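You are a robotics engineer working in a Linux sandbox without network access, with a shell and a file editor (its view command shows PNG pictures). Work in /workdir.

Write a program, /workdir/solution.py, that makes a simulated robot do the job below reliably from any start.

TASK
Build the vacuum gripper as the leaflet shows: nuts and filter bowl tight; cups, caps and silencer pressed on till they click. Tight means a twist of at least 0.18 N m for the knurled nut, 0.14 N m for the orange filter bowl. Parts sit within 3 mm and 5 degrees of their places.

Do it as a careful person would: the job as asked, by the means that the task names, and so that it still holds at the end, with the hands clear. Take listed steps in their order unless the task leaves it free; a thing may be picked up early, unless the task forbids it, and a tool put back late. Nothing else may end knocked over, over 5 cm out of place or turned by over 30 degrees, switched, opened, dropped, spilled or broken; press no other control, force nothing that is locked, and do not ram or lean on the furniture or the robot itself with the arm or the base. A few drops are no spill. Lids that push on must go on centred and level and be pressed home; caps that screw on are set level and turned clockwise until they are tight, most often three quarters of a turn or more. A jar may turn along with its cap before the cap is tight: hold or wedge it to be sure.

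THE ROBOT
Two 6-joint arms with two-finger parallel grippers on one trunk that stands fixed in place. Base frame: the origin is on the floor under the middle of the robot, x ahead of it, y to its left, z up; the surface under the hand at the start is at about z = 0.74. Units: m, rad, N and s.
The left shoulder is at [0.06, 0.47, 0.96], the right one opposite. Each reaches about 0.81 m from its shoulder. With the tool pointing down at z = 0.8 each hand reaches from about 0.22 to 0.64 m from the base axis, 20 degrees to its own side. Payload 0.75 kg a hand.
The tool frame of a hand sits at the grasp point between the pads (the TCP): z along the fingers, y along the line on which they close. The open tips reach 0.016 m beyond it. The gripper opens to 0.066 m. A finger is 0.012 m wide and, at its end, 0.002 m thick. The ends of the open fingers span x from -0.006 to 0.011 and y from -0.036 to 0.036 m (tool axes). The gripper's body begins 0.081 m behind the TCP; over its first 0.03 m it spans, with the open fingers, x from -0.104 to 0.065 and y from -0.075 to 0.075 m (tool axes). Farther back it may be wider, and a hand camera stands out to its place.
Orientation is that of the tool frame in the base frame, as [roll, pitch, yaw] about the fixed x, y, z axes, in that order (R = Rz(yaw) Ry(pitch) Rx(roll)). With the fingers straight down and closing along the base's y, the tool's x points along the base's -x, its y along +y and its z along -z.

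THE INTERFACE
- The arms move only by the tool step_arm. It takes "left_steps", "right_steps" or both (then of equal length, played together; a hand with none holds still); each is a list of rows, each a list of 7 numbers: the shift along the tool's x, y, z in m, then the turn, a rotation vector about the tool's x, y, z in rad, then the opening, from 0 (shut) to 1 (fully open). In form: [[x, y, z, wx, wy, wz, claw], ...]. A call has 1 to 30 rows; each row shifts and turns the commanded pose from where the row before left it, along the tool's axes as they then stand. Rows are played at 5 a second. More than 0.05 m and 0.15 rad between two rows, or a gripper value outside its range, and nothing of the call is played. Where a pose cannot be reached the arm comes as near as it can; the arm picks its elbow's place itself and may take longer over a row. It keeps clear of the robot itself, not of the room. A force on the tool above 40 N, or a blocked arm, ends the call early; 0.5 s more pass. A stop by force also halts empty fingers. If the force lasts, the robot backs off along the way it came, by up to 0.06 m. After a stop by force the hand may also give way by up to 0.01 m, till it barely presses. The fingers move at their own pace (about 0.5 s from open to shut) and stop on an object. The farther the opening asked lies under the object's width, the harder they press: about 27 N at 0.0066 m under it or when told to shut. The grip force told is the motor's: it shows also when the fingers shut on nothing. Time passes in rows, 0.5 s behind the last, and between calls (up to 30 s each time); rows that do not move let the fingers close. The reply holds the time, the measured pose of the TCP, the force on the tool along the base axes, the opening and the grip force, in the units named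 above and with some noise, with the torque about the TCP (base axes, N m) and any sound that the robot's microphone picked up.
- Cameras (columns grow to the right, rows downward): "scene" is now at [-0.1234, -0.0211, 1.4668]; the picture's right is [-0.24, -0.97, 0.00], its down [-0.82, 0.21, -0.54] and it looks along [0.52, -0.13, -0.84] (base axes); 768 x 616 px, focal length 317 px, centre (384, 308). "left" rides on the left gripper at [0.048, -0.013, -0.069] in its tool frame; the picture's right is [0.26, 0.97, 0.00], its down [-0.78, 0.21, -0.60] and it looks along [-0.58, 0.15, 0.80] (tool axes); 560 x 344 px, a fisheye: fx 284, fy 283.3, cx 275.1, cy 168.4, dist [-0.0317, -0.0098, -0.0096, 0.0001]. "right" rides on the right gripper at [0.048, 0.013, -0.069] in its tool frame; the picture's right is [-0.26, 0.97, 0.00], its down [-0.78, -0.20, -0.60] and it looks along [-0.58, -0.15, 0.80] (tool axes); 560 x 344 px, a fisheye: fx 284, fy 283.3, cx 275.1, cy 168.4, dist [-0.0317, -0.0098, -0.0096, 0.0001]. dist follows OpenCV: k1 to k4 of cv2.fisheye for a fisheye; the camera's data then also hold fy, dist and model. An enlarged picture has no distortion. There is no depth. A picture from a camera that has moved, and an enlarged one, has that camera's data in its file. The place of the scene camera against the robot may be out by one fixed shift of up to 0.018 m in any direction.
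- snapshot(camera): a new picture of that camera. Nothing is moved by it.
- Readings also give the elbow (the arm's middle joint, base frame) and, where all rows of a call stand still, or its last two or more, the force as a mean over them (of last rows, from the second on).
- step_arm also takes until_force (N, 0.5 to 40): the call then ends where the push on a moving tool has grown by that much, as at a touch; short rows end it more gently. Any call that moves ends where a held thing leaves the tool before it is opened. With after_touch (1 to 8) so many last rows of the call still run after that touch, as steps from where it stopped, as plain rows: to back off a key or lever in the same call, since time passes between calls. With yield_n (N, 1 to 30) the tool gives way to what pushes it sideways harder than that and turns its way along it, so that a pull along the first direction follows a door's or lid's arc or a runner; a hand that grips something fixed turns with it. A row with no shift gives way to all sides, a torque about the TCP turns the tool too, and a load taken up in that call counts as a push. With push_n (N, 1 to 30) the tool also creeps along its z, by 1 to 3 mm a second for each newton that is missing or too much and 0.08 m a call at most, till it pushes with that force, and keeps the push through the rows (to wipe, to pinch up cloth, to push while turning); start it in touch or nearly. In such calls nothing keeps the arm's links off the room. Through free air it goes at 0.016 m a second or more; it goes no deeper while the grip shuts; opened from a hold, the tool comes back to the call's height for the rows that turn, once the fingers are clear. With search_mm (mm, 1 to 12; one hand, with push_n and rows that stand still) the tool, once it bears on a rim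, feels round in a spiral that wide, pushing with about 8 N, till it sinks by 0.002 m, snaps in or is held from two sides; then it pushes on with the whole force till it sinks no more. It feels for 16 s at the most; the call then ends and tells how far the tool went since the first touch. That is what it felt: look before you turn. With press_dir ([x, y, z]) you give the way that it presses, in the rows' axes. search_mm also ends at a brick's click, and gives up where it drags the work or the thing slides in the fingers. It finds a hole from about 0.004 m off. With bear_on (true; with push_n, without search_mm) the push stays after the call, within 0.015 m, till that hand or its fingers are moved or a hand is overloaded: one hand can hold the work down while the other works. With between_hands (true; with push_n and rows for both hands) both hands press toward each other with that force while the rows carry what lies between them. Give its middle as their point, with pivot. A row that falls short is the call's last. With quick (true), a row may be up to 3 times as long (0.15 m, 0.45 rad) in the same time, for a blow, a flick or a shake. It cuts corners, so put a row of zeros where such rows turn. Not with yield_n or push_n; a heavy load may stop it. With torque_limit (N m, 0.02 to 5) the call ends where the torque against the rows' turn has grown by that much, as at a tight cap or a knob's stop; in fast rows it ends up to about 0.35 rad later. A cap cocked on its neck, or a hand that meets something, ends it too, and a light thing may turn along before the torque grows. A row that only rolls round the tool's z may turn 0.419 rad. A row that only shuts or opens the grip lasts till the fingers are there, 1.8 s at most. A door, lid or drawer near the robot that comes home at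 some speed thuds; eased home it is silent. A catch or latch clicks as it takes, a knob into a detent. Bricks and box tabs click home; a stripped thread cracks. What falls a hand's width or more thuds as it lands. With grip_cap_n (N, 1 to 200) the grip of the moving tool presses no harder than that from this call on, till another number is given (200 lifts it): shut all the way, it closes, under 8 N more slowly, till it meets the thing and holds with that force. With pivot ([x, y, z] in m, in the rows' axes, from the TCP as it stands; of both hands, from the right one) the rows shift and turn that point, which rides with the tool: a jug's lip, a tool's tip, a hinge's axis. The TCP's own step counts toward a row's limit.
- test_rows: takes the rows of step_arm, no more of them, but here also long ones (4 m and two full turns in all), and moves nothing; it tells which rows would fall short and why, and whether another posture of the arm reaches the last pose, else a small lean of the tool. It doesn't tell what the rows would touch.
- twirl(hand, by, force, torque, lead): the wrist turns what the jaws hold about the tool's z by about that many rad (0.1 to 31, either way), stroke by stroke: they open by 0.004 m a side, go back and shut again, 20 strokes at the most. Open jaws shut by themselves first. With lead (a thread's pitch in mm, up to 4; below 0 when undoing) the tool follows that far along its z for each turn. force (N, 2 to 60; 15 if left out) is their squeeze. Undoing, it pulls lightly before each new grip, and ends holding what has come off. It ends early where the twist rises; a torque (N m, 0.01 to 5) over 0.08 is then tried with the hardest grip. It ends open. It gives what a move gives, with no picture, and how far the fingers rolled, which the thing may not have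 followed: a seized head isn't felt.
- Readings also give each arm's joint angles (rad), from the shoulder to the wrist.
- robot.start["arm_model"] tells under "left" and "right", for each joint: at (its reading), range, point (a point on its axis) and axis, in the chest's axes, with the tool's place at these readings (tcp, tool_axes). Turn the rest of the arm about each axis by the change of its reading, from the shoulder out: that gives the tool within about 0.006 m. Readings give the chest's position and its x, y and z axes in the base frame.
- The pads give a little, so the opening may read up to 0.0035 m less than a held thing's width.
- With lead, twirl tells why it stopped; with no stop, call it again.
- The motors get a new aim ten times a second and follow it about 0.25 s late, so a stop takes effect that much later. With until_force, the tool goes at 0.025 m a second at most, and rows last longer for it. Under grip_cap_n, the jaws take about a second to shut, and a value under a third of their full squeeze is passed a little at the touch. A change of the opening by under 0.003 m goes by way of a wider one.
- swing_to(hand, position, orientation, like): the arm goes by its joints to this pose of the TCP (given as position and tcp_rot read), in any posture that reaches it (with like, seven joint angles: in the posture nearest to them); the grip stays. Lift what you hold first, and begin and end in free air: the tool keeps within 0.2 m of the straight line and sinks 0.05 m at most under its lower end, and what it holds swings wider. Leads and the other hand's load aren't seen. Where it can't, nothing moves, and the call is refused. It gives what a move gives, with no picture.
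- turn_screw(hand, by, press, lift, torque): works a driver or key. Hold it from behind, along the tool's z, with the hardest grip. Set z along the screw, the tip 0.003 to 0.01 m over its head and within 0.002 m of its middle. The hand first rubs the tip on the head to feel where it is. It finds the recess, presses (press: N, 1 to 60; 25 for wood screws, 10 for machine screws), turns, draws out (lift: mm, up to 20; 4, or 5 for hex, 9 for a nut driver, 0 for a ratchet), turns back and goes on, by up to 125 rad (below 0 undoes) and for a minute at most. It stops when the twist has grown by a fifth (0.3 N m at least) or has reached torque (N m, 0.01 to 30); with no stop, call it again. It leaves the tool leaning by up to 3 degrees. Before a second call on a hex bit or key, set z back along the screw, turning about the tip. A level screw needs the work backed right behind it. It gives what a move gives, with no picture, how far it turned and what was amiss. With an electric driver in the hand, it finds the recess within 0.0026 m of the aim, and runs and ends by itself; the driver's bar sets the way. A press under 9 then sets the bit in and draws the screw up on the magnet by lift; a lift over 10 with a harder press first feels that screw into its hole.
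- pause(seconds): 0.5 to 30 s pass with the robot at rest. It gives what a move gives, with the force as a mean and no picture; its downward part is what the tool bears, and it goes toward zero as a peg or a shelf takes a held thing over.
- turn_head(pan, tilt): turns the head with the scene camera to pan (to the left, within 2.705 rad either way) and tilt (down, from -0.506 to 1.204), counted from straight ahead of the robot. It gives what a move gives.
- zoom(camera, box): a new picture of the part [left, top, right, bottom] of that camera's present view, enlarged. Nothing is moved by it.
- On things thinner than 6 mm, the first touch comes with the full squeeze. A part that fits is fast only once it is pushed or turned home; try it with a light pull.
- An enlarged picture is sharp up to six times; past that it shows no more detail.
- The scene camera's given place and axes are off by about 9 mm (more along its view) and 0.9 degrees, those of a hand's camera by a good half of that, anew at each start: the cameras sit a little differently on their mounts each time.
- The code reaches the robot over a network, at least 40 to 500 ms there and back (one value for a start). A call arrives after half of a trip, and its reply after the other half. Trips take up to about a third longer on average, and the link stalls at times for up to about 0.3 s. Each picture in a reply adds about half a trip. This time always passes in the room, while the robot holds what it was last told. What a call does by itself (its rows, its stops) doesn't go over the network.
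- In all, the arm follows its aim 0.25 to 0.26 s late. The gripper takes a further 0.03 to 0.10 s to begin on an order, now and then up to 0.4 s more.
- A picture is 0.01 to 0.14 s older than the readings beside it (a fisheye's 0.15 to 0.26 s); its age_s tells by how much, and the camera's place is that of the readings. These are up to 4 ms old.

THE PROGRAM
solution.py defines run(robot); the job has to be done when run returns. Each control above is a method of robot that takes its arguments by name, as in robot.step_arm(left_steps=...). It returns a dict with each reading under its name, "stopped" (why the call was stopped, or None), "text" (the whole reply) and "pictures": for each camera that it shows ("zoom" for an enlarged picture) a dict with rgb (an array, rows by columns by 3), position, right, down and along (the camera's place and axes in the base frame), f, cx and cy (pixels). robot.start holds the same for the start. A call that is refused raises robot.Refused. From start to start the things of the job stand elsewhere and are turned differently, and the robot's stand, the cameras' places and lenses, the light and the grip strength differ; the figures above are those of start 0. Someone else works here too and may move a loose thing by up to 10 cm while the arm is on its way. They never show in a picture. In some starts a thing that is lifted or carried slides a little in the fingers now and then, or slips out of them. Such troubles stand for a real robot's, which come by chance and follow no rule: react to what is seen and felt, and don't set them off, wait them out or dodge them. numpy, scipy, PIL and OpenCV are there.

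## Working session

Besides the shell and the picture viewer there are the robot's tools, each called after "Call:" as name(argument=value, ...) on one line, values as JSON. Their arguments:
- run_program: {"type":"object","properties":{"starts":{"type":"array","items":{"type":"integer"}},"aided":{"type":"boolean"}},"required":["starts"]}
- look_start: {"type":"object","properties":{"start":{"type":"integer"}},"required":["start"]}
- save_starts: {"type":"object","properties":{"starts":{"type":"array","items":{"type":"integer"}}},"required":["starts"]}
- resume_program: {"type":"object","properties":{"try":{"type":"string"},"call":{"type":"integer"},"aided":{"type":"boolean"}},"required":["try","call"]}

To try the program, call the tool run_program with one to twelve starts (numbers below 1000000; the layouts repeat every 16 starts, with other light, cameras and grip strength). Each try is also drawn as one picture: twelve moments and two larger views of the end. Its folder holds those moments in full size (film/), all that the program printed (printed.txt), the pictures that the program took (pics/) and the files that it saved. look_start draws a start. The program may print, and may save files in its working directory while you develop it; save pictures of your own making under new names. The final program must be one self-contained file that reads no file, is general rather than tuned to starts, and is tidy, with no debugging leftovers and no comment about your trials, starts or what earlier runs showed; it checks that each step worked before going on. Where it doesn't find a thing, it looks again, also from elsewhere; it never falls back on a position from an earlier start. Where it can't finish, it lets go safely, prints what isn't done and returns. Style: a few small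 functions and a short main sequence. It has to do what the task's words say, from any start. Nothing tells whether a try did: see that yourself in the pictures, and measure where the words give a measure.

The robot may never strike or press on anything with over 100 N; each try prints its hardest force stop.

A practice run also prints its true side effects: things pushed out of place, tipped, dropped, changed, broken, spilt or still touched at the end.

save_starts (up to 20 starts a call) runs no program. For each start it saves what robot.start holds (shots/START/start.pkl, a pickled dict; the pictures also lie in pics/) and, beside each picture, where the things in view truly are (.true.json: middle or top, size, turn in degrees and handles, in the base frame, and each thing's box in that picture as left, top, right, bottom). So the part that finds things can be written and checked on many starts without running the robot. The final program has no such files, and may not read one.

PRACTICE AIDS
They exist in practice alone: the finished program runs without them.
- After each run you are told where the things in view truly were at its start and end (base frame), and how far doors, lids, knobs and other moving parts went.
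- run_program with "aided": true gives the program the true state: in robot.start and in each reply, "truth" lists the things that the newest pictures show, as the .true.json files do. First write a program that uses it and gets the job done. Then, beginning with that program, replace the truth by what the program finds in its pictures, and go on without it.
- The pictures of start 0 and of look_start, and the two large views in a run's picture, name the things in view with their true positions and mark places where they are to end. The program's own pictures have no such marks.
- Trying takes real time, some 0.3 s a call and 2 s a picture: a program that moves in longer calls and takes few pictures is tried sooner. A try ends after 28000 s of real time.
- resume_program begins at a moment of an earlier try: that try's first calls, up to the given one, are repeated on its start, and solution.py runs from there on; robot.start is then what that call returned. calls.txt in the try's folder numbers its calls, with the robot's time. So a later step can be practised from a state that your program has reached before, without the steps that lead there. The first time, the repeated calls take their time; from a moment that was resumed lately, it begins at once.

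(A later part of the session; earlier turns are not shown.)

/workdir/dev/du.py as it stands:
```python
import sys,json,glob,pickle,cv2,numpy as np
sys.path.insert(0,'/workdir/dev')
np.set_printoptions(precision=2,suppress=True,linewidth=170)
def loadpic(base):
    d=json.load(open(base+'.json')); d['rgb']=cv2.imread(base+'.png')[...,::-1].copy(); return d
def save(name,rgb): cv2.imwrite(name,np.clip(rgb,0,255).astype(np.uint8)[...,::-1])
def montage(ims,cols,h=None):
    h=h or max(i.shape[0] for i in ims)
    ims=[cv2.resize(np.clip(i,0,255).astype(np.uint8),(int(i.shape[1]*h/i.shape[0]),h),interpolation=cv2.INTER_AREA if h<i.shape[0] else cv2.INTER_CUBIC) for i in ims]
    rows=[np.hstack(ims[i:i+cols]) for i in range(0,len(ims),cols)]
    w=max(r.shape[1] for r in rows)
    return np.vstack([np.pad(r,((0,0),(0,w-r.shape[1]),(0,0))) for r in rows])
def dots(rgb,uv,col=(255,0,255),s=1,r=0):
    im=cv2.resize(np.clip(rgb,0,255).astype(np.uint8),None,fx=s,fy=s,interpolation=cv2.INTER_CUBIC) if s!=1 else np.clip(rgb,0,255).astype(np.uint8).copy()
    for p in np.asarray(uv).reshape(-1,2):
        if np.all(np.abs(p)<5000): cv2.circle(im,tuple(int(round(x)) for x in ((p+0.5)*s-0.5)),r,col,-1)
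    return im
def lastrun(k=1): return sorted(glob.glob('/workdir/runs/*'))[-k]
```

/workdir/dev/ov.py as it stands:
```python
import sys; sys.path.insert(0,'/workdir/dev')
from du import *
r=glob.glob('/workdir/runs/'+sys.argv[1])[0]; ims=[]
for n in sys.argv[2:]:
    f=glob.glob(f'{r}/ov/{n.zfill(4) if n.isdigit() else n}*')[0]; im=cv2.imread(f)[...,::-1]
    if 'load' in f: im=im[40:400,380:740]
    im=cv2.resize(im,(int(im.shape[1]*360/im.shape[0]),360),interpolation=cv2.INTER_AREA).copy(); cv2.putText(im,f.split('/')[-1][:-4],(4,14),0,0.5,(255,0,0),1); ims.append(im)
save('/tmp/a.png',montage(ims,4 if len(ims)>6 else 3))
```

View /workdir/runs/022_start0/film.png

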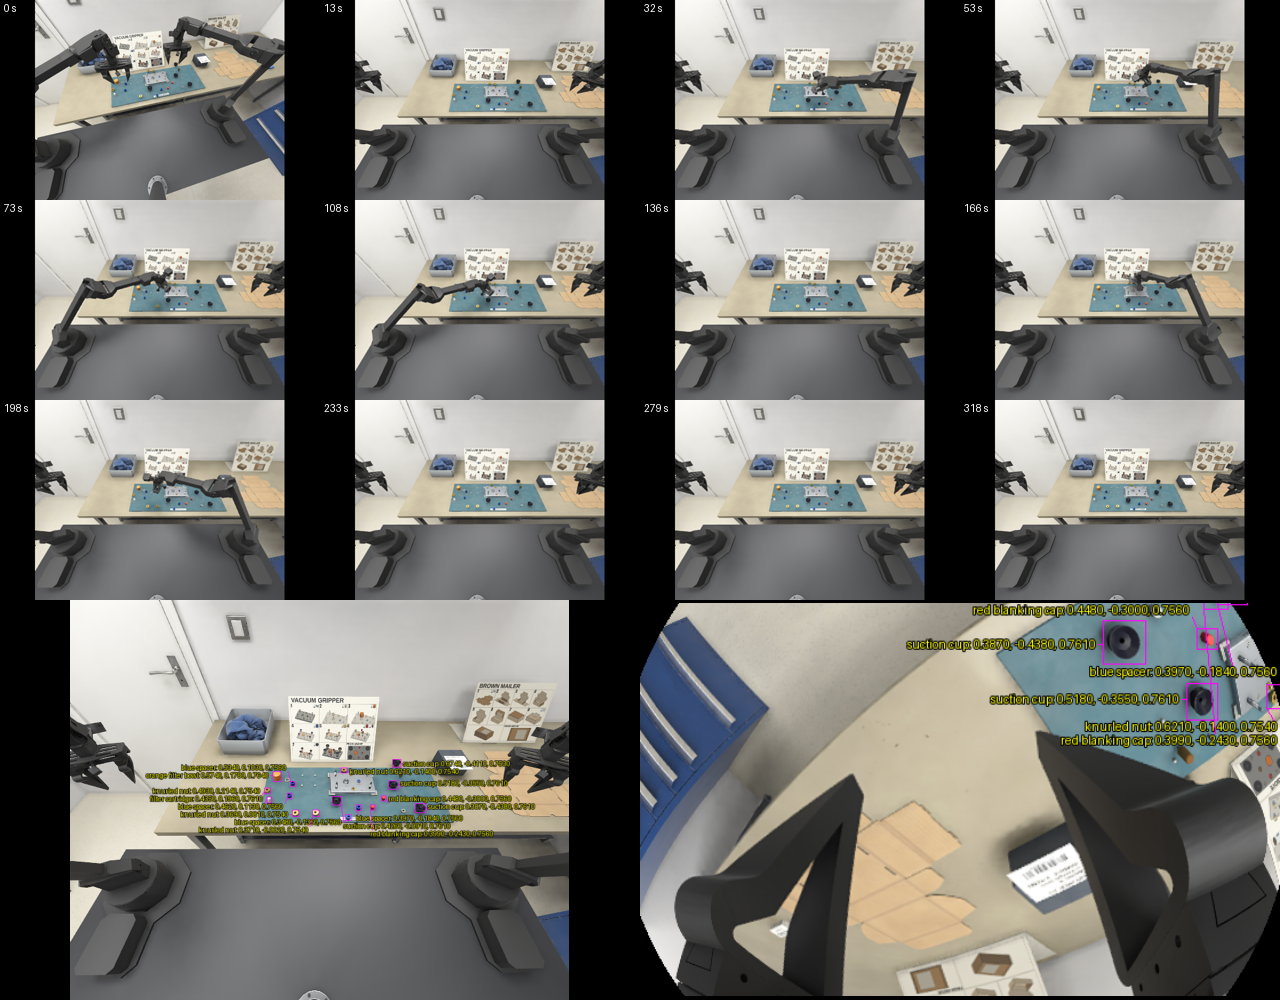

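```bash
cd /workdir; grep -v "plate view" runs/022_start3/log.txt | cut -c1-330 | head -75
```

```text
fingers 1.0 [ 42.21  -8.64 -64.38]
fingers 1.0 [ 46.14  19.8  -79.54]
plate 0.8341149 [ 0.49 -0.02  0.78]
cal 6 [10.37 -0.45 -0.01 -0.34  0.68  2.95 -0.52  2.03 -4.52  9.6  12.5  -8.35  3.63  0.31 -0.17  0.    4.34 -0.6 ]
cal 6 [  0.12   0.13  -0.11  -0.85   1.81   2.02  -0.63   0.25  -3.15  -1.03 -33.22  24.58   3.58  -0.17  -0.68  -3.49   6.15   1.72]
stock 0 17 []
61 124 filter cartridge left -0.3 final [-361.87   18.76] [-28.   0.] 0.8
  part view 0.98 [ 2.34 -0.91  1.04] [-0. -0.  1.] [ 0. -0.  1.] | true foot [-362.02   18.77  -18.  ] err [1.08 2.33 1.  ] tilt 0 yaw 41.0
  straddle (1.8 0.4 0.8) (1.8 -0.1 -9.6 11.2 3) (0.5 0.1 -3.2 4.2 4) (-1.6 0.8 -0.6 1.1 4)
  width 0.0126 held [-0.21  1.54 11.19]
  load view [0.75 0.81 0.76] [-0.27  0.04  1.93] [-0.    0.01 -0.  ]
  moved 0.39
  over seat [-29.1  -2.7  14.4] | true foot [-29.    -2.97  16.  ] err [-0.05  0.36 -1.56] tilt 0 yaw 139.0
  enter (1.7 -0.0 -6.9 9.5 2) (-0.5 0.0 -7.2 6.5 2) (0.2 -0.2 -1.4 3.5 2) (-0.2 0.3 -1.2 2.1 1) (-0.1 -0.2 -0.0 0.9 2)
  home [-0.92  0.86  2.03]  (-0.3 0.3 -1.8 0.0 4) (-0.5 0.6 -1.2 -1.8 4) (-0.5 0.6 -1.2 -3.0 8) (-0.9 0.9 -1.0 -4.3 11)
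  seat view 0.86 [-0.2   0.38 -0.42] | true foot [-29.01   0.03   0.  ] err [ 0.62 -0.21 -0.22] tilt 0 yaw 140.0
94 187 filter bowl left 0.4 final [-299.02 -136.03] [-28.   0.] 0.5
  part view 0.66 [1.28 0.44 1.11] [-0. -0.  1.] [ 0. -0.  1.] | true foot [-298.9  -136.18  -18.5 ] err [-0.55  1.44  1.51] tilt 0 yaw -134.0
  straddle (-3.4 1.7 -1.2) (-3.0 1.4 -1.9) (-0.5 0.1 -1.3) (-0.6 -0.5 -13.0 13.3 4) (0.7 -0.8 -5.7 6.3 5) (1.3 -0.5 0.1 0.6 4)
  width 0.0326 held [ 0.66  1.2  10.59]
  load view [0.7  0.63 0.53] [-0.13  0.04  0.42] [ 0.02 -0.01 -0.01]
  moved 0.1
  over seat [-28.1  -3.   33.3] | true foot [-28.    -2.97  33.5 ] err [-0.05  0.13 -0.25] tilt 1 yaw -52.0
  enter (0.8 -0.7 -25.5 27.3 4) (1.2 -1.1 -21.1 24.3 -4) (0.9 -1.1 -19.1 21.3 2) (0.2 -1.0 -16.5 18.3 3) (0.6 -0.8 -13.7 15.3 4) (-0.0 0.1 -9.1 12.3 2) (-0.9 1.4 -10.1 9.3 -3) (-0.7 0.8 -4.8 6.3 4) (-0.7 0.8 -4.7 3.3 4) (-1.0 1.2 -4.6 0.3 7) (-1.1 1.5 -4.8 -2.7 9)
  NOT IN [-1.1   1.51 -7.63]
  moved 0.19
  over seat [-28.1   0.2  32.4] | true foot [-28.01   0.03  32.5 ] err [-0.07  0.15 -0.12] tilt 1 yaw -52.0
  enter (0.5 -1.4 -24.3 26.4 3) (-0.9 0.4 -24.4 23.4 -1) (0.2 -1.0 -19.8 20.4 3) (0.9 -0.8 -14.7 17.4 2) (-0.3 0.6 -15.0 14.4 4) (-0.3 0.7 -11.3 11.4 4) (-0.0 0.5 -7.3 8.4 3) (-0.4 -0.2 -4.5 5.4 4) (-0.3 -0.5 -3.3 2.4 4) (-0.3 -0.2 -1.9 -0.6 6) (-0.4 -0.2 -1.9 -2.5 8) (-0.5 -0.2 -1.8 -4.3 11)
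  home [-0.84  0.09 -4.17]  (-0.4 -0.1 -3.2 0.0 6) (-0.8 0.1 -2.7 -3.2 14)
  seat view 0.67 [0.3  0.07 4.36] | true foot [-28.01   0.03   4.5 ] err [-0.06  0.27  0.06] tilt 0 yaw -53.0
146 270 screw filter bowl right 14 lean 0.5
  seat view 0.71 [ 0.08 -0.17  4.39] | true foot [-28.01   0.03   4.5 ] err [0.11 0.09 0.09] tilt 0 yaw -53.0
  straddle (-0.2 2.1 1.8) (-1.8 0.2 -0.5) (0.8 1.4 -13.5 12.5 4) (1.1 -0.2 -4.7 5.5 3) (-0.4 0.5 0.7 0.8 1)
  stroke False 13 33.0 T -0.15 0.11 miss [-0.37 -0.51  0.4 ] -0.6 open [-0.27 -0.21  0.4 ] -0.6 back [-2.15  1.48 -4.12] 0.4 
  stroke False 13 32.6 T -0.1 0.19 miss [-1.44 -1.04 -4.09] -0.7 open [-1.13 -0.57 -4.2 ] 0.0 back [-2.24 -0.8  -3.12] 0.0 
  stroke False 13 33.0 T -0.18 0.08 miss [-1.86 -1.06 -2.79] -0.1 open [-1.66 -0.77 -2.89] 0.1 back [ 0.65 -0.3  -0.95] -0.0 
  stroke False 13 33.0 T 0.15 0.07 miss [-0.57 -0.82 -0.61] -0.4 open [-0.46 -0.64 -0.71] 0.1 back [ 0.08 -0.77 -0.15] 0.3 
  stroke False 13 32.6 T 0.14 0.07 miss [-1.55 -1.07 -0.62] 0.1 open [-1.44 -0.79 -0.63] 0.4 back [ 2.04  0.91 -1.68] 0.1 
  stroke False 13 32.6 T -0.12 0.11 miss [-0.6  -0.74 -0.25] -0.1 open [-0.3  -0.34 -0.35] 0.1 back [-0.95  1.21  1.43] 0.1 
  stroke False 13 32.6 T -0.16 0.12 miss [-1.66 -0.63  0.82] -0.3 open [-1.65 -0.53  0.82] -0.1 back [-1.33  0.52 -1.05] -0.1 
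  stroke False 13 32.6 T -0.19 0.15 miss [-3.05 -0.73 -0.07] -0.3 open [-2.84 -0.44 -0.17] -0.2 back [ 0.96 -0.86  0.56] -0.2 
  stroke False 13 32.6 T -0.13 0.05 miss [-0.86 -0.93  1.12] 0.1 open [-0.84 -0.75  1.11] 0.4 back [0.85 0.24 0.16] -0.0 
  stroke False 13 33.0 T -0.17 0.11 miss [-0.23 -1.05  0.59] -0.0 open [-0.02 -0.66  0.49] 0.3 back [-1.15  0.41 -1.53] -0.1 
  stroke False 13 32.6 T 0.15 0.27 miss [-1.01 -1.38 -0.29] -0.9 open [-0.81 -0.88 -0.29] -0.8 back [ 1.26 -0.49  0.37] 0.1 
  stroke False 13 32.3 T -0.08 0.36 miss [-8.61  0.35  1.39] -0.5 open [-8.4   0.85  1.48] -0.5 back [-2.14  0.    1.29] 0.2 
   # 209 step_arm {'torque_limit': 0.168} stopped in row 9 (right hand): the force on the tool passed its limit at 40 N (the readings are from after the stop); the commanded pose is now the measured one | stops so far: 1, the hardest at 40 N
TROUBLE 209 stopped in row 9 (right hand): the force on the tool passed its limit at 40 N (the readings are from after the stop); the commanded pose is now the measured one dir/dev/arm.py", line 183, in move
    return self.play(np.clip(aims, self.chain.least, self.chain.high - 0.01), **options)
           ~~~~~~~~~^^^^^^^^^^^^^^^^^^^^^^^^^^^^^^^^^^^^^^^^^^^^^^^^^^^^^^^^^^^^^^^^^^^^
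  File "/workdir/dev/arm.py", line 172, in play
    raise Trouble(reply["stopped"] or "a pose was out of reach")
arm.Trouble: stopped in row 9 (right hand): the force on the tool passed its limit at 40 N (the readings are from after the stop); the commanded pose is now the measured one

   # 210 step_arm {}  | stops so far: 1, the hardest at 40 N
   # 211 step_arm {}  | stops so far: 1, the hardest at 40 N
   # 212 step_arm {}  | stops so far: 1, the hardest at 40 N
   # 213 step_arm {}  | stops so far: 1, the hardest at 40 N
   # 214 swing_to {}  | stops so far: 1, the hardest at 40 N
  fitted filter cartridge False 0.0
  fitted filter bowl True 0.74
stock 2 15 []
220 444 screw filter bowl right 14 lean 0.5
   # 221 step_arm {}  | stops so far: 1, the hardest at 40 N
   # 222 step_arm {}  | stops so far: 1, the hardest at 40 N
   # 224 step_arm {}  | stops so far: 1, the hardest at 40 N
  seat view 0.72 [-0.1  -0.17 -0.13] | true foot [-28.    -0.97   0.5 ] err [ 0.15  0.86 -0.43] tilt 0 yaw -53.0
   # 226 step_arm {}  | stops so far: 1, the hardest at 40 N
   # 227 step_arm {}  | stops so far: 1, the hardest at 40 N
   # 228 step_arm {}  | stops so far: 1, the hardest at 40 N
   # 229 step_arm {}  | stops so far: 1, the hardest at 40 N
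   # 230 step_arm {}  | stops so far: 1, the hardest at 40 N
  straddle (0.4 -0.7 -0.1) (2.3 -0.2 -8.6 12.1 3) (1.5 -0.5 -1.3 5.1 3) (-0.2 0.6 -0.7 3.8 -3)
   # 231 step_arm {}  | stops so far: 1, the hardest at 40 N
   # 232 step_arm {'torque_limit': 0.168} stopped in row 9 (right hand): the force on the tool passed its limit at 40 N (the readings are from after the stop); the commanded pose is now the measured one | stops so far: 2, the hardest at 40 N
TROUBLE 232 stopped in row 9 (right hand): the force on the tool passed its limit at 40 N (the readings are from after the stop); the commanded pose is now the measured one dir/dev/arm.py", line 183, in move
```

```bash
cd /workdir; grep -v "plate view" runs/022_start5/log.txt | cut -c1-260 | awk '/screw/{f=1} f' | head -60
```

```text
134 263 screw filter bowl right 24 lean 0.1
  seat view 0.81 [ 0.12 -0.49  3.7 ] | true foot [-27.85   0.16   4.5 ] err [ 0.37  0.03 -0.6 ] tilt 0 yaw 70.0
  straddle (0.6 1.0 1.9) (0.4 1.5 -8.7 10.1 2) (0.3 0.5 -1.5 3.1 2) (-0.6 0.1 -0.1 1.6 2)
   # 149 step_arm {'torque_limit': 0.168} stopped in row 5 (right hand): the torque grew by the amount asked; the commanded pose is now the measured one | 
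  stroke True 2 32.7 T -0.03 0.0 miss [ 0.67 -0.21 -1.25] -2.5 open [ 0.74 -0.02 -1.44] -3.0 back [-4.73 -3.48 -9.82] -0.3 [ 0.26 -1.39  3.41 -0.19 -4.75  9.11]
   # 153 step_arm {'torque_limit': 0.168} stopped in row 4 (right hand): the torque grew by the amount asked; the commanded pose is now the measured one | 
  stroke True 1 32.4 T -0.07 -0.04 miss [ 1.3  -1.3  -7.66] 0.3 open [ 1.27 -1.12 -8.15] -0.2 back [-1.54 -2.71 -9.45] -0.4 [ 0.25  0.55  0.65  0.11 -1.97  9.09]
  seat view 0.83 [ 0.13 -0.11  3.78] | true foot [-27.85   0.16   4.5 ] err [ 0.   -0.   -0.52] tilt 0 yaw 44.0
TROUBLE 161 the filter bowl has not come tight 
  fitted filter cartridge False 0.0
  fitted filter bowl True 0.71
stock 2 15 []
171 322 screw filter bowl right 24 lean 0.1
  seat view 0.84 [-0.14 -0.34  3.89] | true foot [-27.85   0.16   4.5 ] err [ 0.28 -0.21 -0.42] tilt 0 yaw 44.0
  straddle (1.3 1.2 4.0) (-0.3 0.1 2.7) (-0.5 -0.0 -10.7 9.3 4) (-0.4 0.4 -4.5 2.3 3) (0.6 1.4 1.5 -2.2 3)
   # 184 step_arm {'torque_limit': 0.168} stopped in row 4 (right hand): the torque grew by the amount asked; the commanded pose is now the measured one | 
  stroke True 2 32.7 T 0.01 -0.04 miss [0.28 1.14 0.7 ] 2.1 open [0.35 1.23 0.7 ] 1.5 back [ -3.96  -3.57 -12.78] 0.0 [ 0.02 -0.01  0.02  0.01 -0.73 10.  ]
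  stroke False 23 32.4 T -0.09 0.08 miss [ -1.88   1.02 -10.36] -0.9 open [-2.77 -0.2  -4.62] -0.1 back [-2.02 -1.51 -6.73] -0.2 
  stroke False 23 32.7 T -0.01 0.09 miss [-1.65  0.82 -5.6 ] -0.9 open [-1.24 -0.31 -0.96] -0.3 back [-0.72 -1.02 -3.84] -0.1 
   # 196 step_arm {'torque_limit': 0.168} stopped in row 5 (right hand): the torque grew by the amount asked; the commanded pose is now the measured one | 
  stroke True 2 32.9 T -0.03 0.01 miss [ 0.83 -0.48 -4.57] -2.9 open [ 0.93 -0.38 -4.67] -2.9 back [-0.81 -1.01 -1.63] 0.0 [ 0.02  0.83 -1.29 -0.01  0.46  0.06]
   # 200 step_arm {'torque_limit': 0.168} stopped in row 5 (right hand): the torque grew by the amount asked; the commanded pose is now the measured one | 
  stroke True 2 32.1 T -0.01 -0.03 miss [ 0.44 -0.26 -1.49] 1.7 open [ 0.54 -0.27 -1.48] 1.6 back [-0.77  0.19 -0.22] 0.3 [ 0.05 -1.7   3.32 -0.4  -3.73  2.03]
  seat view 0.86 [-0.09 -0.27  2.03] | true foot [-28.85   0.16   2.5 ] err [ 1.21 -0.14 -0.27] tilt 0 yaw 7.0
208 399 spacer right -0.3 final [-131.14  -30.74] [75. 38.] 2.0
  part view 0.84 [ 0.51 -0.5  -0.06] [-0.  0.  1.] [-0. -0.  1.] | true foot [-130.83  -30.9   -18.  ] err [ 0.2   0.66 -0.01] tilt 0 yaw -175.0
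  straddle (2.4 1.7 5.9) (0.4 0.9 4.7) (0.3 0.4 2.2) (-0.4 0.0 -11.9 9.8 2) (-0.3 0.0 -4.6 2.8 4) (-0.4 -0.8 -1.0 -1.8 4) (0.4 -0.1 1.2 -2.8 2)
  width 0.0175 held [ 0.24 -0.03 10.45]
  load view [0.79 0.73 0.46] [ 0.33 -0.22 -0.03] [-0.02 -0.01 -0.01]
  moved 0.45
  load view [0.92 0.89 0.8 ] [ 0.05 -0.02 -0.1 ] [ 0.   -0.01  0.  ]
  over seat [73.  38.1 56.2] | true foot [72.13 38.22 57.  ] err [ 0.9  -0.09 -0.79] tilt 1 yaw 97.0
  enter (-0.5 -0.6 -19.9 19.2 4) (-0.3 0.9 -17.1 16.2 4) (-0.0 0.5 -14.1 13.2 2) (0.6 0.7 -9.7 10.2 1) (-0.5 0.0 -8.8 7.2 4) (0.3 0.3 -5.7 4.2 4) (0.2 0.2 -1.2 1.2 2) (0.2 -0.2 -0.1 -0.0 0)
  home [-1.05  0.03  0.79]  (-0.0 0.2 -31.7 32.1 2) (-0.7 0.3 -28.9 27.1 3) (-0.3 0.1 -23.1 22.1 4) (-0.1 0.6 -18.0 17.1 4) (-0.7 0.0 -13.0 12.1 4) (-0.3 0.2 -8.3 7.1 3) (-1.1 0.2 -4.1 2.1 5) (-0.7 0.1 -2.3 -2.0 10) (-1.0 0.0 -2.2 -4.2 11)
  seat view 1.0 [0.34 0.28 1.76] | true foot [74.13 39.22  0.  ] err [ 0.62 -0.85  1.76] tilt 0 yaw 97.0
254 482 spacer left 0.6 final [-282.23  117.15] [-75.  38.] 2.2
  part view 0.69 [ 4.97  3.38 -8.62] [-0. -0.  1.] [ 0.01 -0.    1.  ] | true foot [-283.92  126.02  -26.  ] err [-1.65 -3.87 -0.66] tilt 0 yaw -49.0
  straddle (-0.7 -1.7 1.5) (0.6 -0.9 -9.7 10.5 4) (1.5 -2.2 -1.4 3.5 5) (-0.3 -0.5 0.5 2.1 5)
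  width 0.0175 held [ 0.79  0.24 10.8 ]
  load view [0.63 0.76 0.66] [-1.45  0.26  1.55] [ 0.01 -0.   -0.01]
  moved 0.07
  over seat [-74.1  36.5  50.2] | true foot [-74.87  36.14  52.  ] err [ 0.72  0.4  -1.8 ] tilt 0 yaw -105.0
  enter (-1.7 -0.3 -11.8 13.2 1) (-0.1 -1.4 -5.7 10.2 -4) (-0.7 -1.0 -6.5 7.2 0) (-0.4 -0.7 -1.5 4.2 1) (0.2 0.4 -1.1 2.7 -4) (1.4 0.6 1.9 1.6 2)
  home [ -1.5    0.99 -28.33]  (-1.1 0.6 -31.5 30.1 4) (-1.5 1.0 -31.3 25.1 9)
  seat view 0.88 [-0.04  0.66 -1.37] | true foot [-75.87  38.14   0.  ] err [ 0.17 -0.18 -1.37] tilt 0 yaw -117.0
287 544 spacer left 0.4 final [-398.29   16.36] [-75. -38.] 1.6
  part view 0.91 [-2.59  0.9  -2.09] [0. 0. 1.] [-0.  0.  1.] | true foot [-397.86   15.96  -18.  ] err [-1.35 -2.18 -1.91] tilt 0 yaw -105.0
  straddle (1.5 0.1 0.6) (-0.8 0.9 -12.2 11.4 5) (-0.9 -0.2 -5.5 4.4 4) (-0.9 0.6 -0.3 -1.0 3)
  width 0.0175 held [-0.08 -0.11 10.78]
  load view [0.82 0.76 0.66] [0.51 0.18 0.3 ] [ 0.01 -0.01 -0.  ]
  moved 0.13
  over seat [-75.3 -41.6  51.3] | true foot [-75.83 -41.86  52.  ] err [ 0.55  0.35 -0.67] tilt 1 yaw -68.0
  enter (-0.8 -1.6 -13.1 14.4 3) (-0.6 -1.1 -10.2 11.4 3) (-1.2 -0.8 -7.5 8.4 3) (-0.6 -1.2 -1.6 5.4 2) (-0.5 -0.5 0.3 3.8 -5)
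  home [-0.33  0.81  1.04]  (0.5 -0.4 -29.7 31.7 3) (0.2 0.5 -25.2 26.7 4) (-0.0 0.3 -20.8 21.7 5) (0.0 0.5 -16.1 16.7 3) (0.1 0.3 -10.3 11.7 4) (0.1 -0.0 -7.3 6.7 4) (-0.0 0.0 -2.2 1.7 4) (-0.2 0.4 -2.1 -0.4 9) (-0.3 0.7 -2.0 -2.5 12) (-0.3 0.8 -2.0 -4.5 14)
  seat view 0.9 [ 0.14  0.08 -1.06] | true foot [-74.83 -36.86   0.  ] err [-0.29 -1.02 -1.06] tilt 0 yaw -67.0
324 598 spacer left 0.0 relay [-383.31  -97.56] [-160.  -137.5] 5.6
  part view 0.83 [-2.37 -1.2  -1.48] [0. 0. 1.] [0. 0. 1.] | true foot [-382.79  -98.04  -18.  ] err [ 0.66 -1.9  -1.54] tilt 0 yaw -84.0
  straddle (-0.1 -0.5 -0.0) (0.6 -1.0 -11.2 12.0 3) (0.4 -0.5 -4.2 5.0 5) (-1.3 0.5 -1.3 0.8 4) (-0.6 -0.2 0.2 -0.5 4)
  width 0.0175 held [-0.09 -0.62 11.09]
  load view [0.79 0.75 0.51] [ 0.1   0.11 -0.1 ] [ 0.01 -0.   -0.  ]
```

```bash
cd /workdir; for s in 3 4 5; do echo == $s; grep -E "stroke|TROUBLE|screw|fitted|stock|heard" runs/022_start$s/log.txt | cut -c1-190 | awk -v s=$s 's!=3 || NR>16' | head -52; done; head -c 1500 runs/022_start5/calls.txt
```

```text
== 3
  fitted filter bowl True 0.74
stock 2 15 []
220 444 screw filter bowl right 14 lean 0.5
TROUBLE 232 stopped in row 9 (right hand): the force on the tool passed its limit at 40 N (the readings are from after the stop); the commanded pose is now the measured one dir/dev/arm.py", 
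  fitted filter cartridge False 0.0
  fitted filter bowl True 0.73
stock 2 15 []
268 539 screw filter bowl right 14 lean 0.5
TROUBLE 280 stopped in row 9 (right hand): the force on the tool passed its limit at 40 N (the readings are from after the stop); the commanded pose is now the measured one dir/dev/arm.py", 
  fitted filter cartridge False 0.0
  fitted filter bowl True 0.71
stock 2 15 []
291 572 screw filter bowl right 14 lean 0.5
TROUBLE 305 stopped in row 8 (right hand): the force on the tool passed its limit at 40 N (the readings are from after the stop); the commanded pose is now the measured one dir/dev/arm.py", 
  fitted filter cartridge False 0.0
  fitted filter bowl True 0.73
stock 2 15 []
316 619 screw filter bowl right 14 lean 0.5
  stroke False 13 33.0 T 0.18 0.14 miss [ 2.96 -0.16  0.54] -0.2 open [3.17 0.02 0.54] 0.3 back [-1.89  0.02 -8.73] 0.2 
  stroke False 13 33.0 T -0.18 0.27 miss [-7.99 -0.08 -4.56] -1.1 open [-8.19  0.32 -4.65] -1.1 back [-0.42  1.91 -3.34] -0.0 
  stroke False 13 33.0 T 0.1 0.34 miss [-8.2   0.08 -2.76] -0.6 open [-8.7   0.58 -2.66] -0.5 back [-1.07  0.44 -2.96] 0.1 
  stroke False 13 33.0 T 0.17 0.28 miss [-7.91 -0.09 -1.56] -0.8 open [-8.21  0.4  -1.46] -0.7 back [ 0.12 -0.05 -1.46] 0.0 
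  stroke False 13 33.0 T 0.11 0.34 miss [-8.69  0.09 -0.87] -0.7 open [-8.99  0.59 -0.87] -0.7 back [-0.49 -0.67 -2.43] 0.0 
  stroke False 13 33.0 T -0.09 0.28 miss [-8.32 -0.09 -1.26] -1.1 open [-8.62  0.51 -1.25] -0.8 back [-0.28  0.33 -0.15] 0.1 
  stroke False 13 33.0 T 0.09 0.39 miss [-8.41 -0.09  0.25] -0.8 open [-8.81  0.61  0.35] -0.6 back [1.01 0.25 0.44] -0.0 
  stroke False 13 33.0 T 0.21 0.25 miss [-7.91  0.02  0.54] -0.8 open [-8.22  0.71  0.54] -0.7 back [ 0.11  0.24 -1.55] -0.1 
TROUBLE 361 stopped in row 10 (right hand): the force on the tool passed its limit at 40 N (the readings are from after the stop); the commanded pose is now the measured one ir/dev/arm.py", 
  fitted filter cartridge False 0.0
  fitted filter bowl True 0.7
stock 2 15 []
371 744 screw filter bowl right 14 lean 0.5
  stroke True 6 33.7 T -0.19 -0.21 miss [1.69 2.87 4.27] -3.4 open [1.89 3.08 4.36] -3.7 back [ -5.71  -2.1  -10.74] -0.5 [ 0.52 -0.73  2.15 -2.15 -4.81  5.64]
TROUBLE 388 stopped in row 9 (right hand): the held thing left the tool; the commanded pose is now the measured one 0.002 * UP), torque_limit=1.2 * kind.twist)
  fitted filter cartridge False 0.0
  fitted filter bowl True 0.33
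stock 2 15 []
398 795 screw filter bowl right 12 lean 0.4
TROUBLE 411 stopped in row 8 (right hand): the force on the tool passed its limit at 40 N (the readings are from after the stop); the commanded pose is now the measured one dir/dev/arm.py", 
  fitted filter cartridge False 0.0
  fitted filter bowl True 0.3
stock 2 15 []
422 837 screw filter bowl right 12 lean 0.4
  stroke False 11 32.6 T -0.03 0.36 miss [ 1.09 -0.19  0.72] -1.7 open [ 1.1  -0.    0.82] -1.5 back [-1.26  0.43 -1.32] -0.1 
  stroke False 11 33.0 T 0.01 0.33 miss [ 1.41 -0.2   0.41] -1.6 open [ 1.62 -0.01  0.5 ] -1.4 back [-0.23  1.04 -1.04] 0.4 
  stroke False 11 32.6 T 0.09 0.32 miss [-1.08 -0.42  0.42] -1.5 open [-0.97 -0.23  0.51] -1.4 back [-0.82  0.35 -0.05] 0.1 
  stroke False 11 32.6 T 0.0 0.29 miss [-0.49 -0.61  0.93] -1.6 open [-0.38 -0.42  0.92] -1.5 back [-1.01 -1.04  0.45] -0.1 
  stroke False 11 32.6 T 0.01 0.34 miss [ 1.23 -0.4   1.2 ] -1.6 open [ 1.33 -0.1   1.2 ] -1.5 back [-0.62  0.14 -0.74] 0.1 
  stroke False 11 32.6 T -0.09 0.33 miss [ 0.22 -0.42  0.01] -1.4 open [ 0.34 -0.32  0.01] -1.4 back [-0.72  0.35 -0.74] 0.1 
  stroke False 11 32.6 T -0.14 0.32 miss [ 1.   -0.3   1.02] -1.6 open [ 1.21 -0.1   1.02] -1.5 back [ 0.38  0.76 -0.26] 0.2 
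  stroke False 11 32.6 T 0.01 0.3 miss [ 0.9  -0.6   1.62] -1.6 open [ 1.01 -0.3   1.61] -1.5 back [-0.23  0.85  0.55] 0.1 
  stroke False 11 32.6 T -0.17 0.2 miss [ 0.55 -0.82  0.9 ] -1.3 open [ 0.13 -1.53  1.43] -1.1 back [ 0.58 -0.74 -0.04] 0.0 
TROUBLE 471 stopped in row 8 (right hand): the force on the tool passed its limit at 40 N (the readings are from after the stop); the commanded pose is now the measured one dir/dev/arm.py", 
== 4
stock 0 17 []
160 275 screw filter bowl right 24 lean 0.1
  stroke True 2 32.9 T -0.02 0.0 miss [ 1.44 -0.2   2.6 ] 2.7 open [1.43 0.39 2.63] 2.4 back [ -3.76  -2.56 -10.12] -0.2 [ 0.24 -2.91  5.71  2.36 -8.3   2.97]
  stroke False 23 32.6 T -0.01 0.04 miss [ 0.6  -1.94 -8.22] -0.7 open [-0.   -2.65 -4.03] -0.6 back [-2.28 -1.29 -4.37] -0.4 
  stroke True 1 32.6 T -0.06 -0.05 miss [-0.83  0.68 -4.27] -2.5 open [-0.76  0.46 -4.36] -3.1 back [-1.47  0.58 -4.07] 0.2 [-0.59 -0.81  1.93  0.58 -2.07  8.04]
  stroke False 23 32.6 T -0.02 0.1 miss [-0.18 -1.36 -3.  ] -0.9 open [ 0.28 -1.26  0.95] -0.4 back [-0.47 -0.56 -0.12] -0.1 
  stroke False 23 32.6 T 0.06 0.03 miss [-1.22 -0.87 -0.  ] -0.3 open [-0.74 -0.26  0.43] -0.1 back [ 0.54 -0.33 -0.15] 0.1 
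  stroke True 2 32.9 T 0.0 -0.05 miss [ 0.13 -0.45 -0.61] -3.0 open [ 0.61  0.43 -0.68] -3.2 back [ 0.12  0.88 -0.04] -0.1 [-0.04 -0.42  1.21  2.78 -6.06  2.84]
  stroke False 23 32.2 T -0.01 0.06 miss [-0.61 -0.47  0.69] -0.5 open [-0.64 -0.7   0.68] 0.2 back [ 0.54 -0.83  0.15] 0.1 
  stroke False 23 32.6 T -0.06 0.08 miss [-1.02 -0.66  0.44] -0.5 open [-0.25  0.03  0.98] 0.1 back [0.53 0.06 0.19] -0.0 
  stroke False 23 32.9 T -0.09 0.27 miss [-1.26 -0.42  0.55] -1.7 open [-0.54  0.13  1.61] -0.2 back [ 0.73 -0.33  0.13] 0.0 
  stroke True 2 32.2 T -0.05 -0.25 miss [-0.15  0.05  0.17] 1.1 open [ 0.05 -0.14  0.18] 1.1 back [-0.5  -0.29 -0.11] -0.7 [ 0.22  0.17 -0.5  -2.13  0.28  1.07]
  stroke False 22 32.9 T 0.05 0.7 miss [ 0.31 -1.78  0.48] 2.4 open [ 0.34 -2.18  0.88] 6.8 back [-0.49 -0.55 -3.82] -0.4 
  stroke False 22 32.9 T -0.08 0.7 miss [-0.59 -1.49  1.77] 2.5 open [-0.56 -1.91  1.98] 6.9 back [-0.76 -1.22 -1.6 ] 0.1 
  stroke False 22 32.9 T -0.06 0.62 miss [ 2.02 -2.33  2.37] 2.6 open [ 2.36 -1.94  4.51] 6.9 back [ 0.12  0.46 -1.02] -0.2 
  stroke False 22 32.9 T 0.01 0.71 miss [ 1.03 -1.92  2.66] 2.5 open [ 1.16 -2.23  3.17] 6.9 back [-0.66 -1.06 -2.94] 0.0 
  stroke False 22 32.9 T -0.01 0.6 miss [ 2.19 -2.64  3.7 ] 3.2 open [ 1.26 -3.12  4.16] 6.9 back [1.22 0.17 3.52] -0.1 
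TROUBLE 232 stopped in row 14 (right hand): the force on the tool passed its limit at 40 N (the readings are from after the stop); the commanded pose is now the measured one ir/dev/arm.py", 
  fitted filter cartridge False 0.0
  fitted filter bowl True 0.75
stock 2 15 []
242 470 screw filter bowl right 24 lean 0.1
TROUBLE 257 stopped in row 16 (right hand): the force on the tool passed its limit at 40 N (the readings are from after the stop); the commanded pose is now the measured one ir/dev/arm.py", 
  fitted filter cartridge False 0.0
  fitted filter bowl True 0.73
stock 2 15 []
267 522 screw filter bowl right 24 lean 0.1
  stroke False 22 32.9 T 0.04 0.71 miss [ 0.69 -1.28  2.07] 3.4 open [ 1.54 -1.93  2.27] 7.1 back [ 0.77  0.58 -1.79] -0.0 
  stroke False 22 32.9 T -0.01 0.59 miss [ 0.28 -0.97  1.64] 3.6 open [ 1.52 -0.02  4.12] 7.1 back [ 0.49  0.38 -0.87] 0.2 
  stroke True 2 32.9 T -0.02 -0.23 miss [-0.56  1.44 -0.3 ] 2.2 open [-0.54  1.19 -0.39] 0.7 back [-4.16 -1.63 -9.07] -1.3 [-0.44 -1.62  3.47  0.25 -3.92 26.1 ]
TROUBLE 293 stopped in row 16 (right hand): the force on the tool passed its limit at 49 N (the readings are from after the stop); the commanded pose is now the measured one ir/dev/arm.py", 
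  fitted filter cartridge False 0.0
  fitted filter bowl True 0.7
stock 2 15 []
303 604 screw filter bowl right 24 lean 0.1
  stroke True 2 32.9 T 0.11 -0.22 miss [-0.16  1.06 -0.31] 1.0 open [ 0.03  0.96 -0.3 ] 0.9 back [-5.09 -1.2  -9.08] -1.0 [-0.02  0.22 -0.51 -1.    0.04  2.38]
TROUBLE 320 stopped in row 16 (right hand): the force on the tool passed its limit at 48 N (the readings are from after the stop); the commanded pose is now the measured one ir/dev/arm.py", 
  fitted filter cartridge False 0.0
  fitted filter bowl True 0.25
stock 1 15 []
TROUBLE 359 no filter bowl is to be seen 
  fitted filter cartridge True 0.17
stock 0 17 [('filter cartridge', (0.37, 0.6), 0.07)]
TROUBLE 369 neither hand can bring the filter cartridge to its place 
stock 0 17 [('filter cartridge', (0.4, 0.56), 0.07)]
TROUBLE 377 neither hand can bring the filter cartridge to its place 
stock 0 17 [('filter cartridge', (0.41, 0.74), 0.69)]
TROUBLE 385 neither hand can bring the filter cartridge to its place 
== 5
stock 0 17 []
134 263 screw filter bowl right 24 lean 0.1
  stroke True 2 32.7 T -0.03 0.0 miss [ 0.67 -0.21 -1.25] -2.5 open [ 0.74 -0.02 -1.44] -3.0 back [-4.73 -3.48 -9.82] -0.3 [ 0.26 -1.39  3.41 -0.19 -4.75  9.11]
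  stroke True 1 32.4 T -0.07 -0.04 miss [ 1.3  -1.3  -7.66] 0.3 open [ 1.27 -1.12 -8.15] -0.2 back [-1.54 -2.71 -9.45] -0.4 [ 0.25  0.55  0.65  0.11 -1.97  9.09]
TROUBLE 161 the filter bowl has not come tight 
  fitted filter cartridge False 0.0
  fitted filter bowl True 0.71
stock 2 15 []
171 322 screw filter bowl right 24 lean 0.1
  stroke True 2 32.7 T 0.01 -0.04 miss [0.28 1.14 0.7 ] 2.1 open [0.35 1.23 0.7 ] 1.5 back [ -3.96  -3.57 -12.78] 0.0 [ 0.02 -0.01  0.02  0.01 -0.73 10.  ]
  stroke False 23 32.4 T -0.09 0.08 miss [ -1.88   1.02 -10.36] -0.9 open [-2.77 -0.2  -4.62] -0.1 back [-2.02 -1.51 -6.73] -0.2 
  stroke False 23 32.7 T -0.01 0.09 miss [-1.65  0.82 -5.6 ] -0.9 open [-1.24 -0.31 -0.96] -0.3 back [-0.72 -1.02 -3.84] -0.1 
  stroke True 2 32.9 T -0.03 0.01 miss [ 0.83 -0.48 -4.57] -2.9 open [ 0.93 -0.38 -4.67] -2.9 back [-0.81 -1.01 -1.63] 0.0 [ 0.02  0.83 -1.29 -0.01  0.46  0.06]
  stroke True 2 32.1 T -0.01 -0.03 miss [ 0.44 -0.26 -1.49] 1.7 open [ 0.54 -0.27 -1.48] 1.6 back [-0.77  0.19 -0.22] 0.3 [ 0.05 -1.7   3.32 -0.4  -3.73  2.03]
429 772 screw nut right 24 lean nan
  stroke False 23 25.7 T -0.02 0.08 miss [-0.07  0.07  0.51] -0.5 open [0.02 0.05 0.4 ] -0.2 back [ 1.32 -0.91  1.39] -0.1 
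  stroke False 23 25.9 T -0.02 0.03 miss [-0.98 -0.24  1.8 ] -0.2 open [-0.89 -0.15  1.69] -0.1 back [ 0.01 -1.29  0.73] 0.0 
  stroke False 23 25.4 T -0.02 0.02 miss [0.02 0.18 1.3 ] -0.6 open [0.12 0.55 2.31] -0.2 back [0.4  0.   0.85] -0.1 
  stroke False 23 25.4 T 0.0 -0.01 miss [-0.58  0.35  0.47] -0.1 open [-0.18  0.64  0.28] 0.0 back [0.41 0.02 0.03] 0.1 
  stroke False 23 25.9 T 0.04 0.01 miss [-0.28  0.17  0.05] -0.3 open [-0.18  0.25 -0.05] -0.2 back [-0.11 -0.16  0.39] 0.3 
  stroke False 23 25.7 T 0.02 0.02 miss [-0.27 -0.12  0.35] -0.6 open [0.23 0.07 0.15] -0.5 back [-0.41 -0.58 -0.03] -0.1 
  stroke False 23 25.1 T 0.01 -0.01 miss [ 0.03  0.06 -0.07] -0.3 open [ 0.53  0.35 -0.15] -0.2 back [ 1.1   0.31 -0.53] 0.0 
  stroke False 23 25.4 T 0.04 0.04 miss [-1.28 -0.11 -0.6 ] -0.6 open [-1.18 -0.04 -0.7 ] -0.2 back [ 0.6  -0.58  0.16] 0.0 
  stroke False 23 25.9 T 0.0 0.01 miss [-1.07 -0.02 -0.  ] -0.5 open [-0.57  0.26 -0.19] -0.4 back [-0.51  0.12  0.03] -0.0 
  stroke False 23 25.7 T -0.05 0.02 miss [ 0.44 -0.43 -0.41] -0.6 open [-0.27 -0.74 -0.32] -0.3 back [-0.61 -0.58 -0.61] -0.1 
  stroke False 23 25.1 T -0.08 0.03 miss [-0.48 -0.02 -0.54] -0.5 open [ 0.23  0.45 -0.83] -0.2 back [-0.61  0.92  0.09] -0.1 
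  stroke False 23 25.7 T -0.06 0.02 miss [-0.48 -0.32  0.52] -0.5 open [0.42 0.35 0.43] -0.2 back [-0.31 -0.66  1.15] 0.3 
  stroke False 23 25.9 T 0.01 0.51 miss [-2.88 -0.21  1.62] -3.3 open [-1.09  0.86  1.94] -0.1 back [-0.3  -0.08  0.  ] 0.0 
TROUBLE 495 stopped in row 20 (right hand): the force on the tool passed its limit at 48 N (the readings are from after the stop); the commanded pose is now the measured one ir/dev/arm.py", 
  fitted filter cartridge False 0.0
  fitted filter bowl True 0.69
  fitted spacer False 0.41
  fitted spacer True 0.76
  fitted spacer True 0.37
  fitted spacer True 0.29
  fitted nut True 0.53
stock 7 10 []
505 987 screw nut right 24 lean nan
TROUBLE 518 stopped in row 18 (right hand): the force on the tool passed its limit at 42 N (the readings are from after the stop); the commanded pose is now the measured one ir/dev/arm.py", 
  fitted filter cartridge False 0.0
  fitted filter bowl True 0.17
  fitted spacer False 0.42
  fitted spacer True 0.33
  fitted spacer True 0.33
  fitted nut True 0.29
  fitted spacer True 0.34
stock 5 12 [('filter bowl', (0.38, 0.71), 1.0)]
TROUBLE 528 neither hand can bring the nut to its place 
  fitted filter cartridge True 0.11
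  fitted spacer True 0.34
  fitted spacer True 0.34
  fitted spacer True 0.35
1 2.6 s swing_to
2 3.9 s step_arm
3 5.0 s step_arm
4 5.3 s zoom
5 8.3 s swing_to
6 9.6 s step_arm
7 10.6 s step_arm
8 11.0 s zoom
9 12.8 s turn_head
10 13.2 s snapshot
11 14.0 s zoom
12 19.9 s step_arm
13 21.0 s step_arm
14 21.4 s snapshot
15 26.8 s step_arm
16 27.9 s step_arm
17 28.2 s snapshot
18 33.0 s step_arm
19 34.1 s step_arm
20 34.5 s snapshot
21 39.6 s step_arm
22 40.7 s step_arm
23 41.0 s snapshot
24 48.5 s step_arm
25 53.0 s step_arm
26 54.1 s step_arm
27 54.5 s snapshot
28 60.0 s step_arm
29 61.1 s step_arm
30 61.5 s snapshot
31 67.8 s step_arm
32 68.9 s swing_to
33 75.8 s step_arm
34 76.9 s step_arm
35 77.3 s snapshot
36 82.4 s step_arm
37 83.5 s step_arm
38 83.8 s snapshot
39 88.2 s step_arm
40 89.3 s step_arm
41 89.6 s snapshot
42 96.6 s step_arm
43 97.7 s step_arm
44 98.1 s snapshot
45 105.6 s step_arm
46 106.7 s step_arm
47 107.0 s snapshot
48 112.1 s step_arm
49 113.2 s step_arm
50 113.6 s snapshot
51 120.9 s step_arm
52 122.0 s swing_to
53 123.1 s step_arm
54 124.2 s step_arm
55 124.6 s zoom
56 125.2 s zoom
57 125.8 s zoom
58 126.4 s zoom
59 127.0 s zoom
60 127.5 s zoom
61 138.9 s step_arm
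62 140.1 s step_arm
63 140.4 s zoom
64 142.8 s step_arm
65 144.1 s step_arm
66 145.3 s step_arm
67 146.6 s step_arm
68 147.9 s step_arm
69 149.2 s step_arm
70 150.7 s step_arm
71 151.8 s step_arm
72 152.2 s snapshot
73 159.4 s step_arm
74 166.3 s step_arm
75 167.4 s step_arm
76 167.8 s snapshot
77 169.4 s step_arm
78 170.9 s step_arm
79 172.6 s step_arm
80 173.9 s step_ar
```

```bash
cd /workdir; for s in 0 3 4 5; do ls -l --time-style=full-iso runs/022_start$s/ov | sed -n '2p;$p' | awk '{print $7,$9}'; ls -l --time-style=full-iso runs/022_start$s/film.png | awk '{print $7,$9}'; done; ls runs/022_start0/ov runs/022_start0/pics | tr '\n' ' '; python3 dev/ov.py 022_start0 0091 0108 0116
```

```text
01:12:53.037587952 0014_plate.jpg
01:18:50.391869822 0158_stock.jpg
00:00:00.000000000 runs/022_start0/film.png
01:12:55.845750846 0014_plate.jpg
01:28:47.434102216 0427_seat.jpg
00:00:00.000000000 runs/022_start3/film.png
01:13:00.758799005 0014_plate.jpg
01:29:08.531432016 0385_stock.jpg
00:00:00.000000000 runs/022_start4/film.png
01:12:56.103006875 0014_plate.jpg
01:36:42.185416314 0568_stock.jpg
00:00:00.000000000 runs/022_start5/film.png
runs/022_start0/ov: 0014_plate.jpg 0017_plate.jpg 0020_plate.jpg 0023_plate.jpg 0027_plate.jpg 0030_plate.jpg 0036_plate.jpg 0039_plate.jpg 0042_plate.jpg 0045_plate.jpg 0048_plate.jpg 0051_plate.jpg 0062_stock.jpg 0066_part.jpg 0076_load.jpg 0094_part.jpg 0110_stock.jpg 0118_stock.jpg 0126_stock.jpg 0134_stock.jpg 0142_stock.jpg 0150_stock.jpg 0158_stock.jpg  runs/022_start0/pics: 000_left.json 000_left.png 000_right.json 000_right.png 000_scene.json 000_scene.png 004_zoom.json 004_zoom.png 009_zoom.json 009_zoom.png 012_scene.json 012_scene.png 013_zoom.json 013_zoom.png 017_right.json 017_right.png 021_right.json 021_right.png 025_right.json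 025_right.png 029_right.json 029_right.png 035_right.json 035_right.png 039_right.json 039_right.png 047_left.json 047_left.png 051_left.json 051_left.png 055_left.json 055_left.png 059_left.json 059_left.png 062_left.json 062_left.png 066_left.json 066_left.png 073_zoom.json 073_zoom.png 074_zoom.json 074_zoom.png 075_zoom.json 075_zoom.png 076_zoom.json 076_zoom.png 078_zoom.json 078_zoom.png 079_zoom.json 079_zoom.png 084_zoom.json 084_zoom.png 096_right.json 096_right.png 099_right.json 099_right.png 118_zoom.json 118_zoom.png 130_zoom.json 130_zoom.png 131_zoom.json 131_zoom.png 132_zoom.json 132_zoom.png 133_zoom.json 133_zoom.png 134_zoom.json 134_zoom.png 136_zoom.json 136_zoom.png 139_zoom.json 139_zoom.png 140_zoom.json 140_zoom.png 141_zoom.json 141_zoom.png 142_zoom.json 142_zoom.png 143_zoom.json 143_zoom.png 145_zoom.json 145_zoom.png 148_zoom.json 148_zoom.png 149_zoom.json 149_zoom.png 150_zoom.json 150_zoom.png 151_zoom.json 151_zoom.png 152_zoom.json 152_zoom.png 153_zoom.json 153_zoom.png 157_zoom.json 157_zoom.png 158_zoom.json 158_zoom.png 159_zoom.json 159_zoom.png 160_zoom.json 160_zoom.png 161_zoom.json 161_zoom.png 162_zoom.json 162_zoom.png 166_zoom.json 166_zoom.png 167_zoom.json 167_zoom.png 168_zoom.json 168_zoom.png 169_zoom.json 169_zoom.png 170_zoom.json 170_zoom.png 171_zoom.json 171_zoom.png 174_zoom.json 174_zoom.png 175_zoom.json 175_zoom.png 176_zoom.json 176_zoom.png 178_zoom.json 178_zoom.png 179_zoom.json 179_zoom.png 180_zoom.json 180_zoom.png 183_zoom.json 183_zoom.png 184_zoom.json 184_zoom.png 185_zoom.json 185_zoom.png 186_zoom.json 186_zoom.png 187_zoom.json 187_zoom.png 188_zoom.json 188_zoom.png Traceback (most recent call last):
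  File "/workdir/dev/ov.py", line 5, in <module>
    f=glob.glob(f'{r}/ov/{n.zfill(4) if n.isdigit() else n}*')[0]; im=cv2.imread(f)[...,::-1]
      ~~~~~~~~~~~~~~~~~~~~~~~~~~~~~~~~~~~~~~~~~~~~~~~~~~~~~~~~^^^
IndexError: list index out of range
```

```bash
cd /workdir; python3 - <<'E'
import sys; sys.path.insert(0,'dev')
from du import *
r='runs/022_start0/pics/'
ims=[cv2.imread(r+n+'.png')[...,::-1] for n in ('021_right','084_zoom','118_zoom','132_zoom')]
save('/tmp/a.png',montage(ims,2,520))
E
```

```text
(no output)
```

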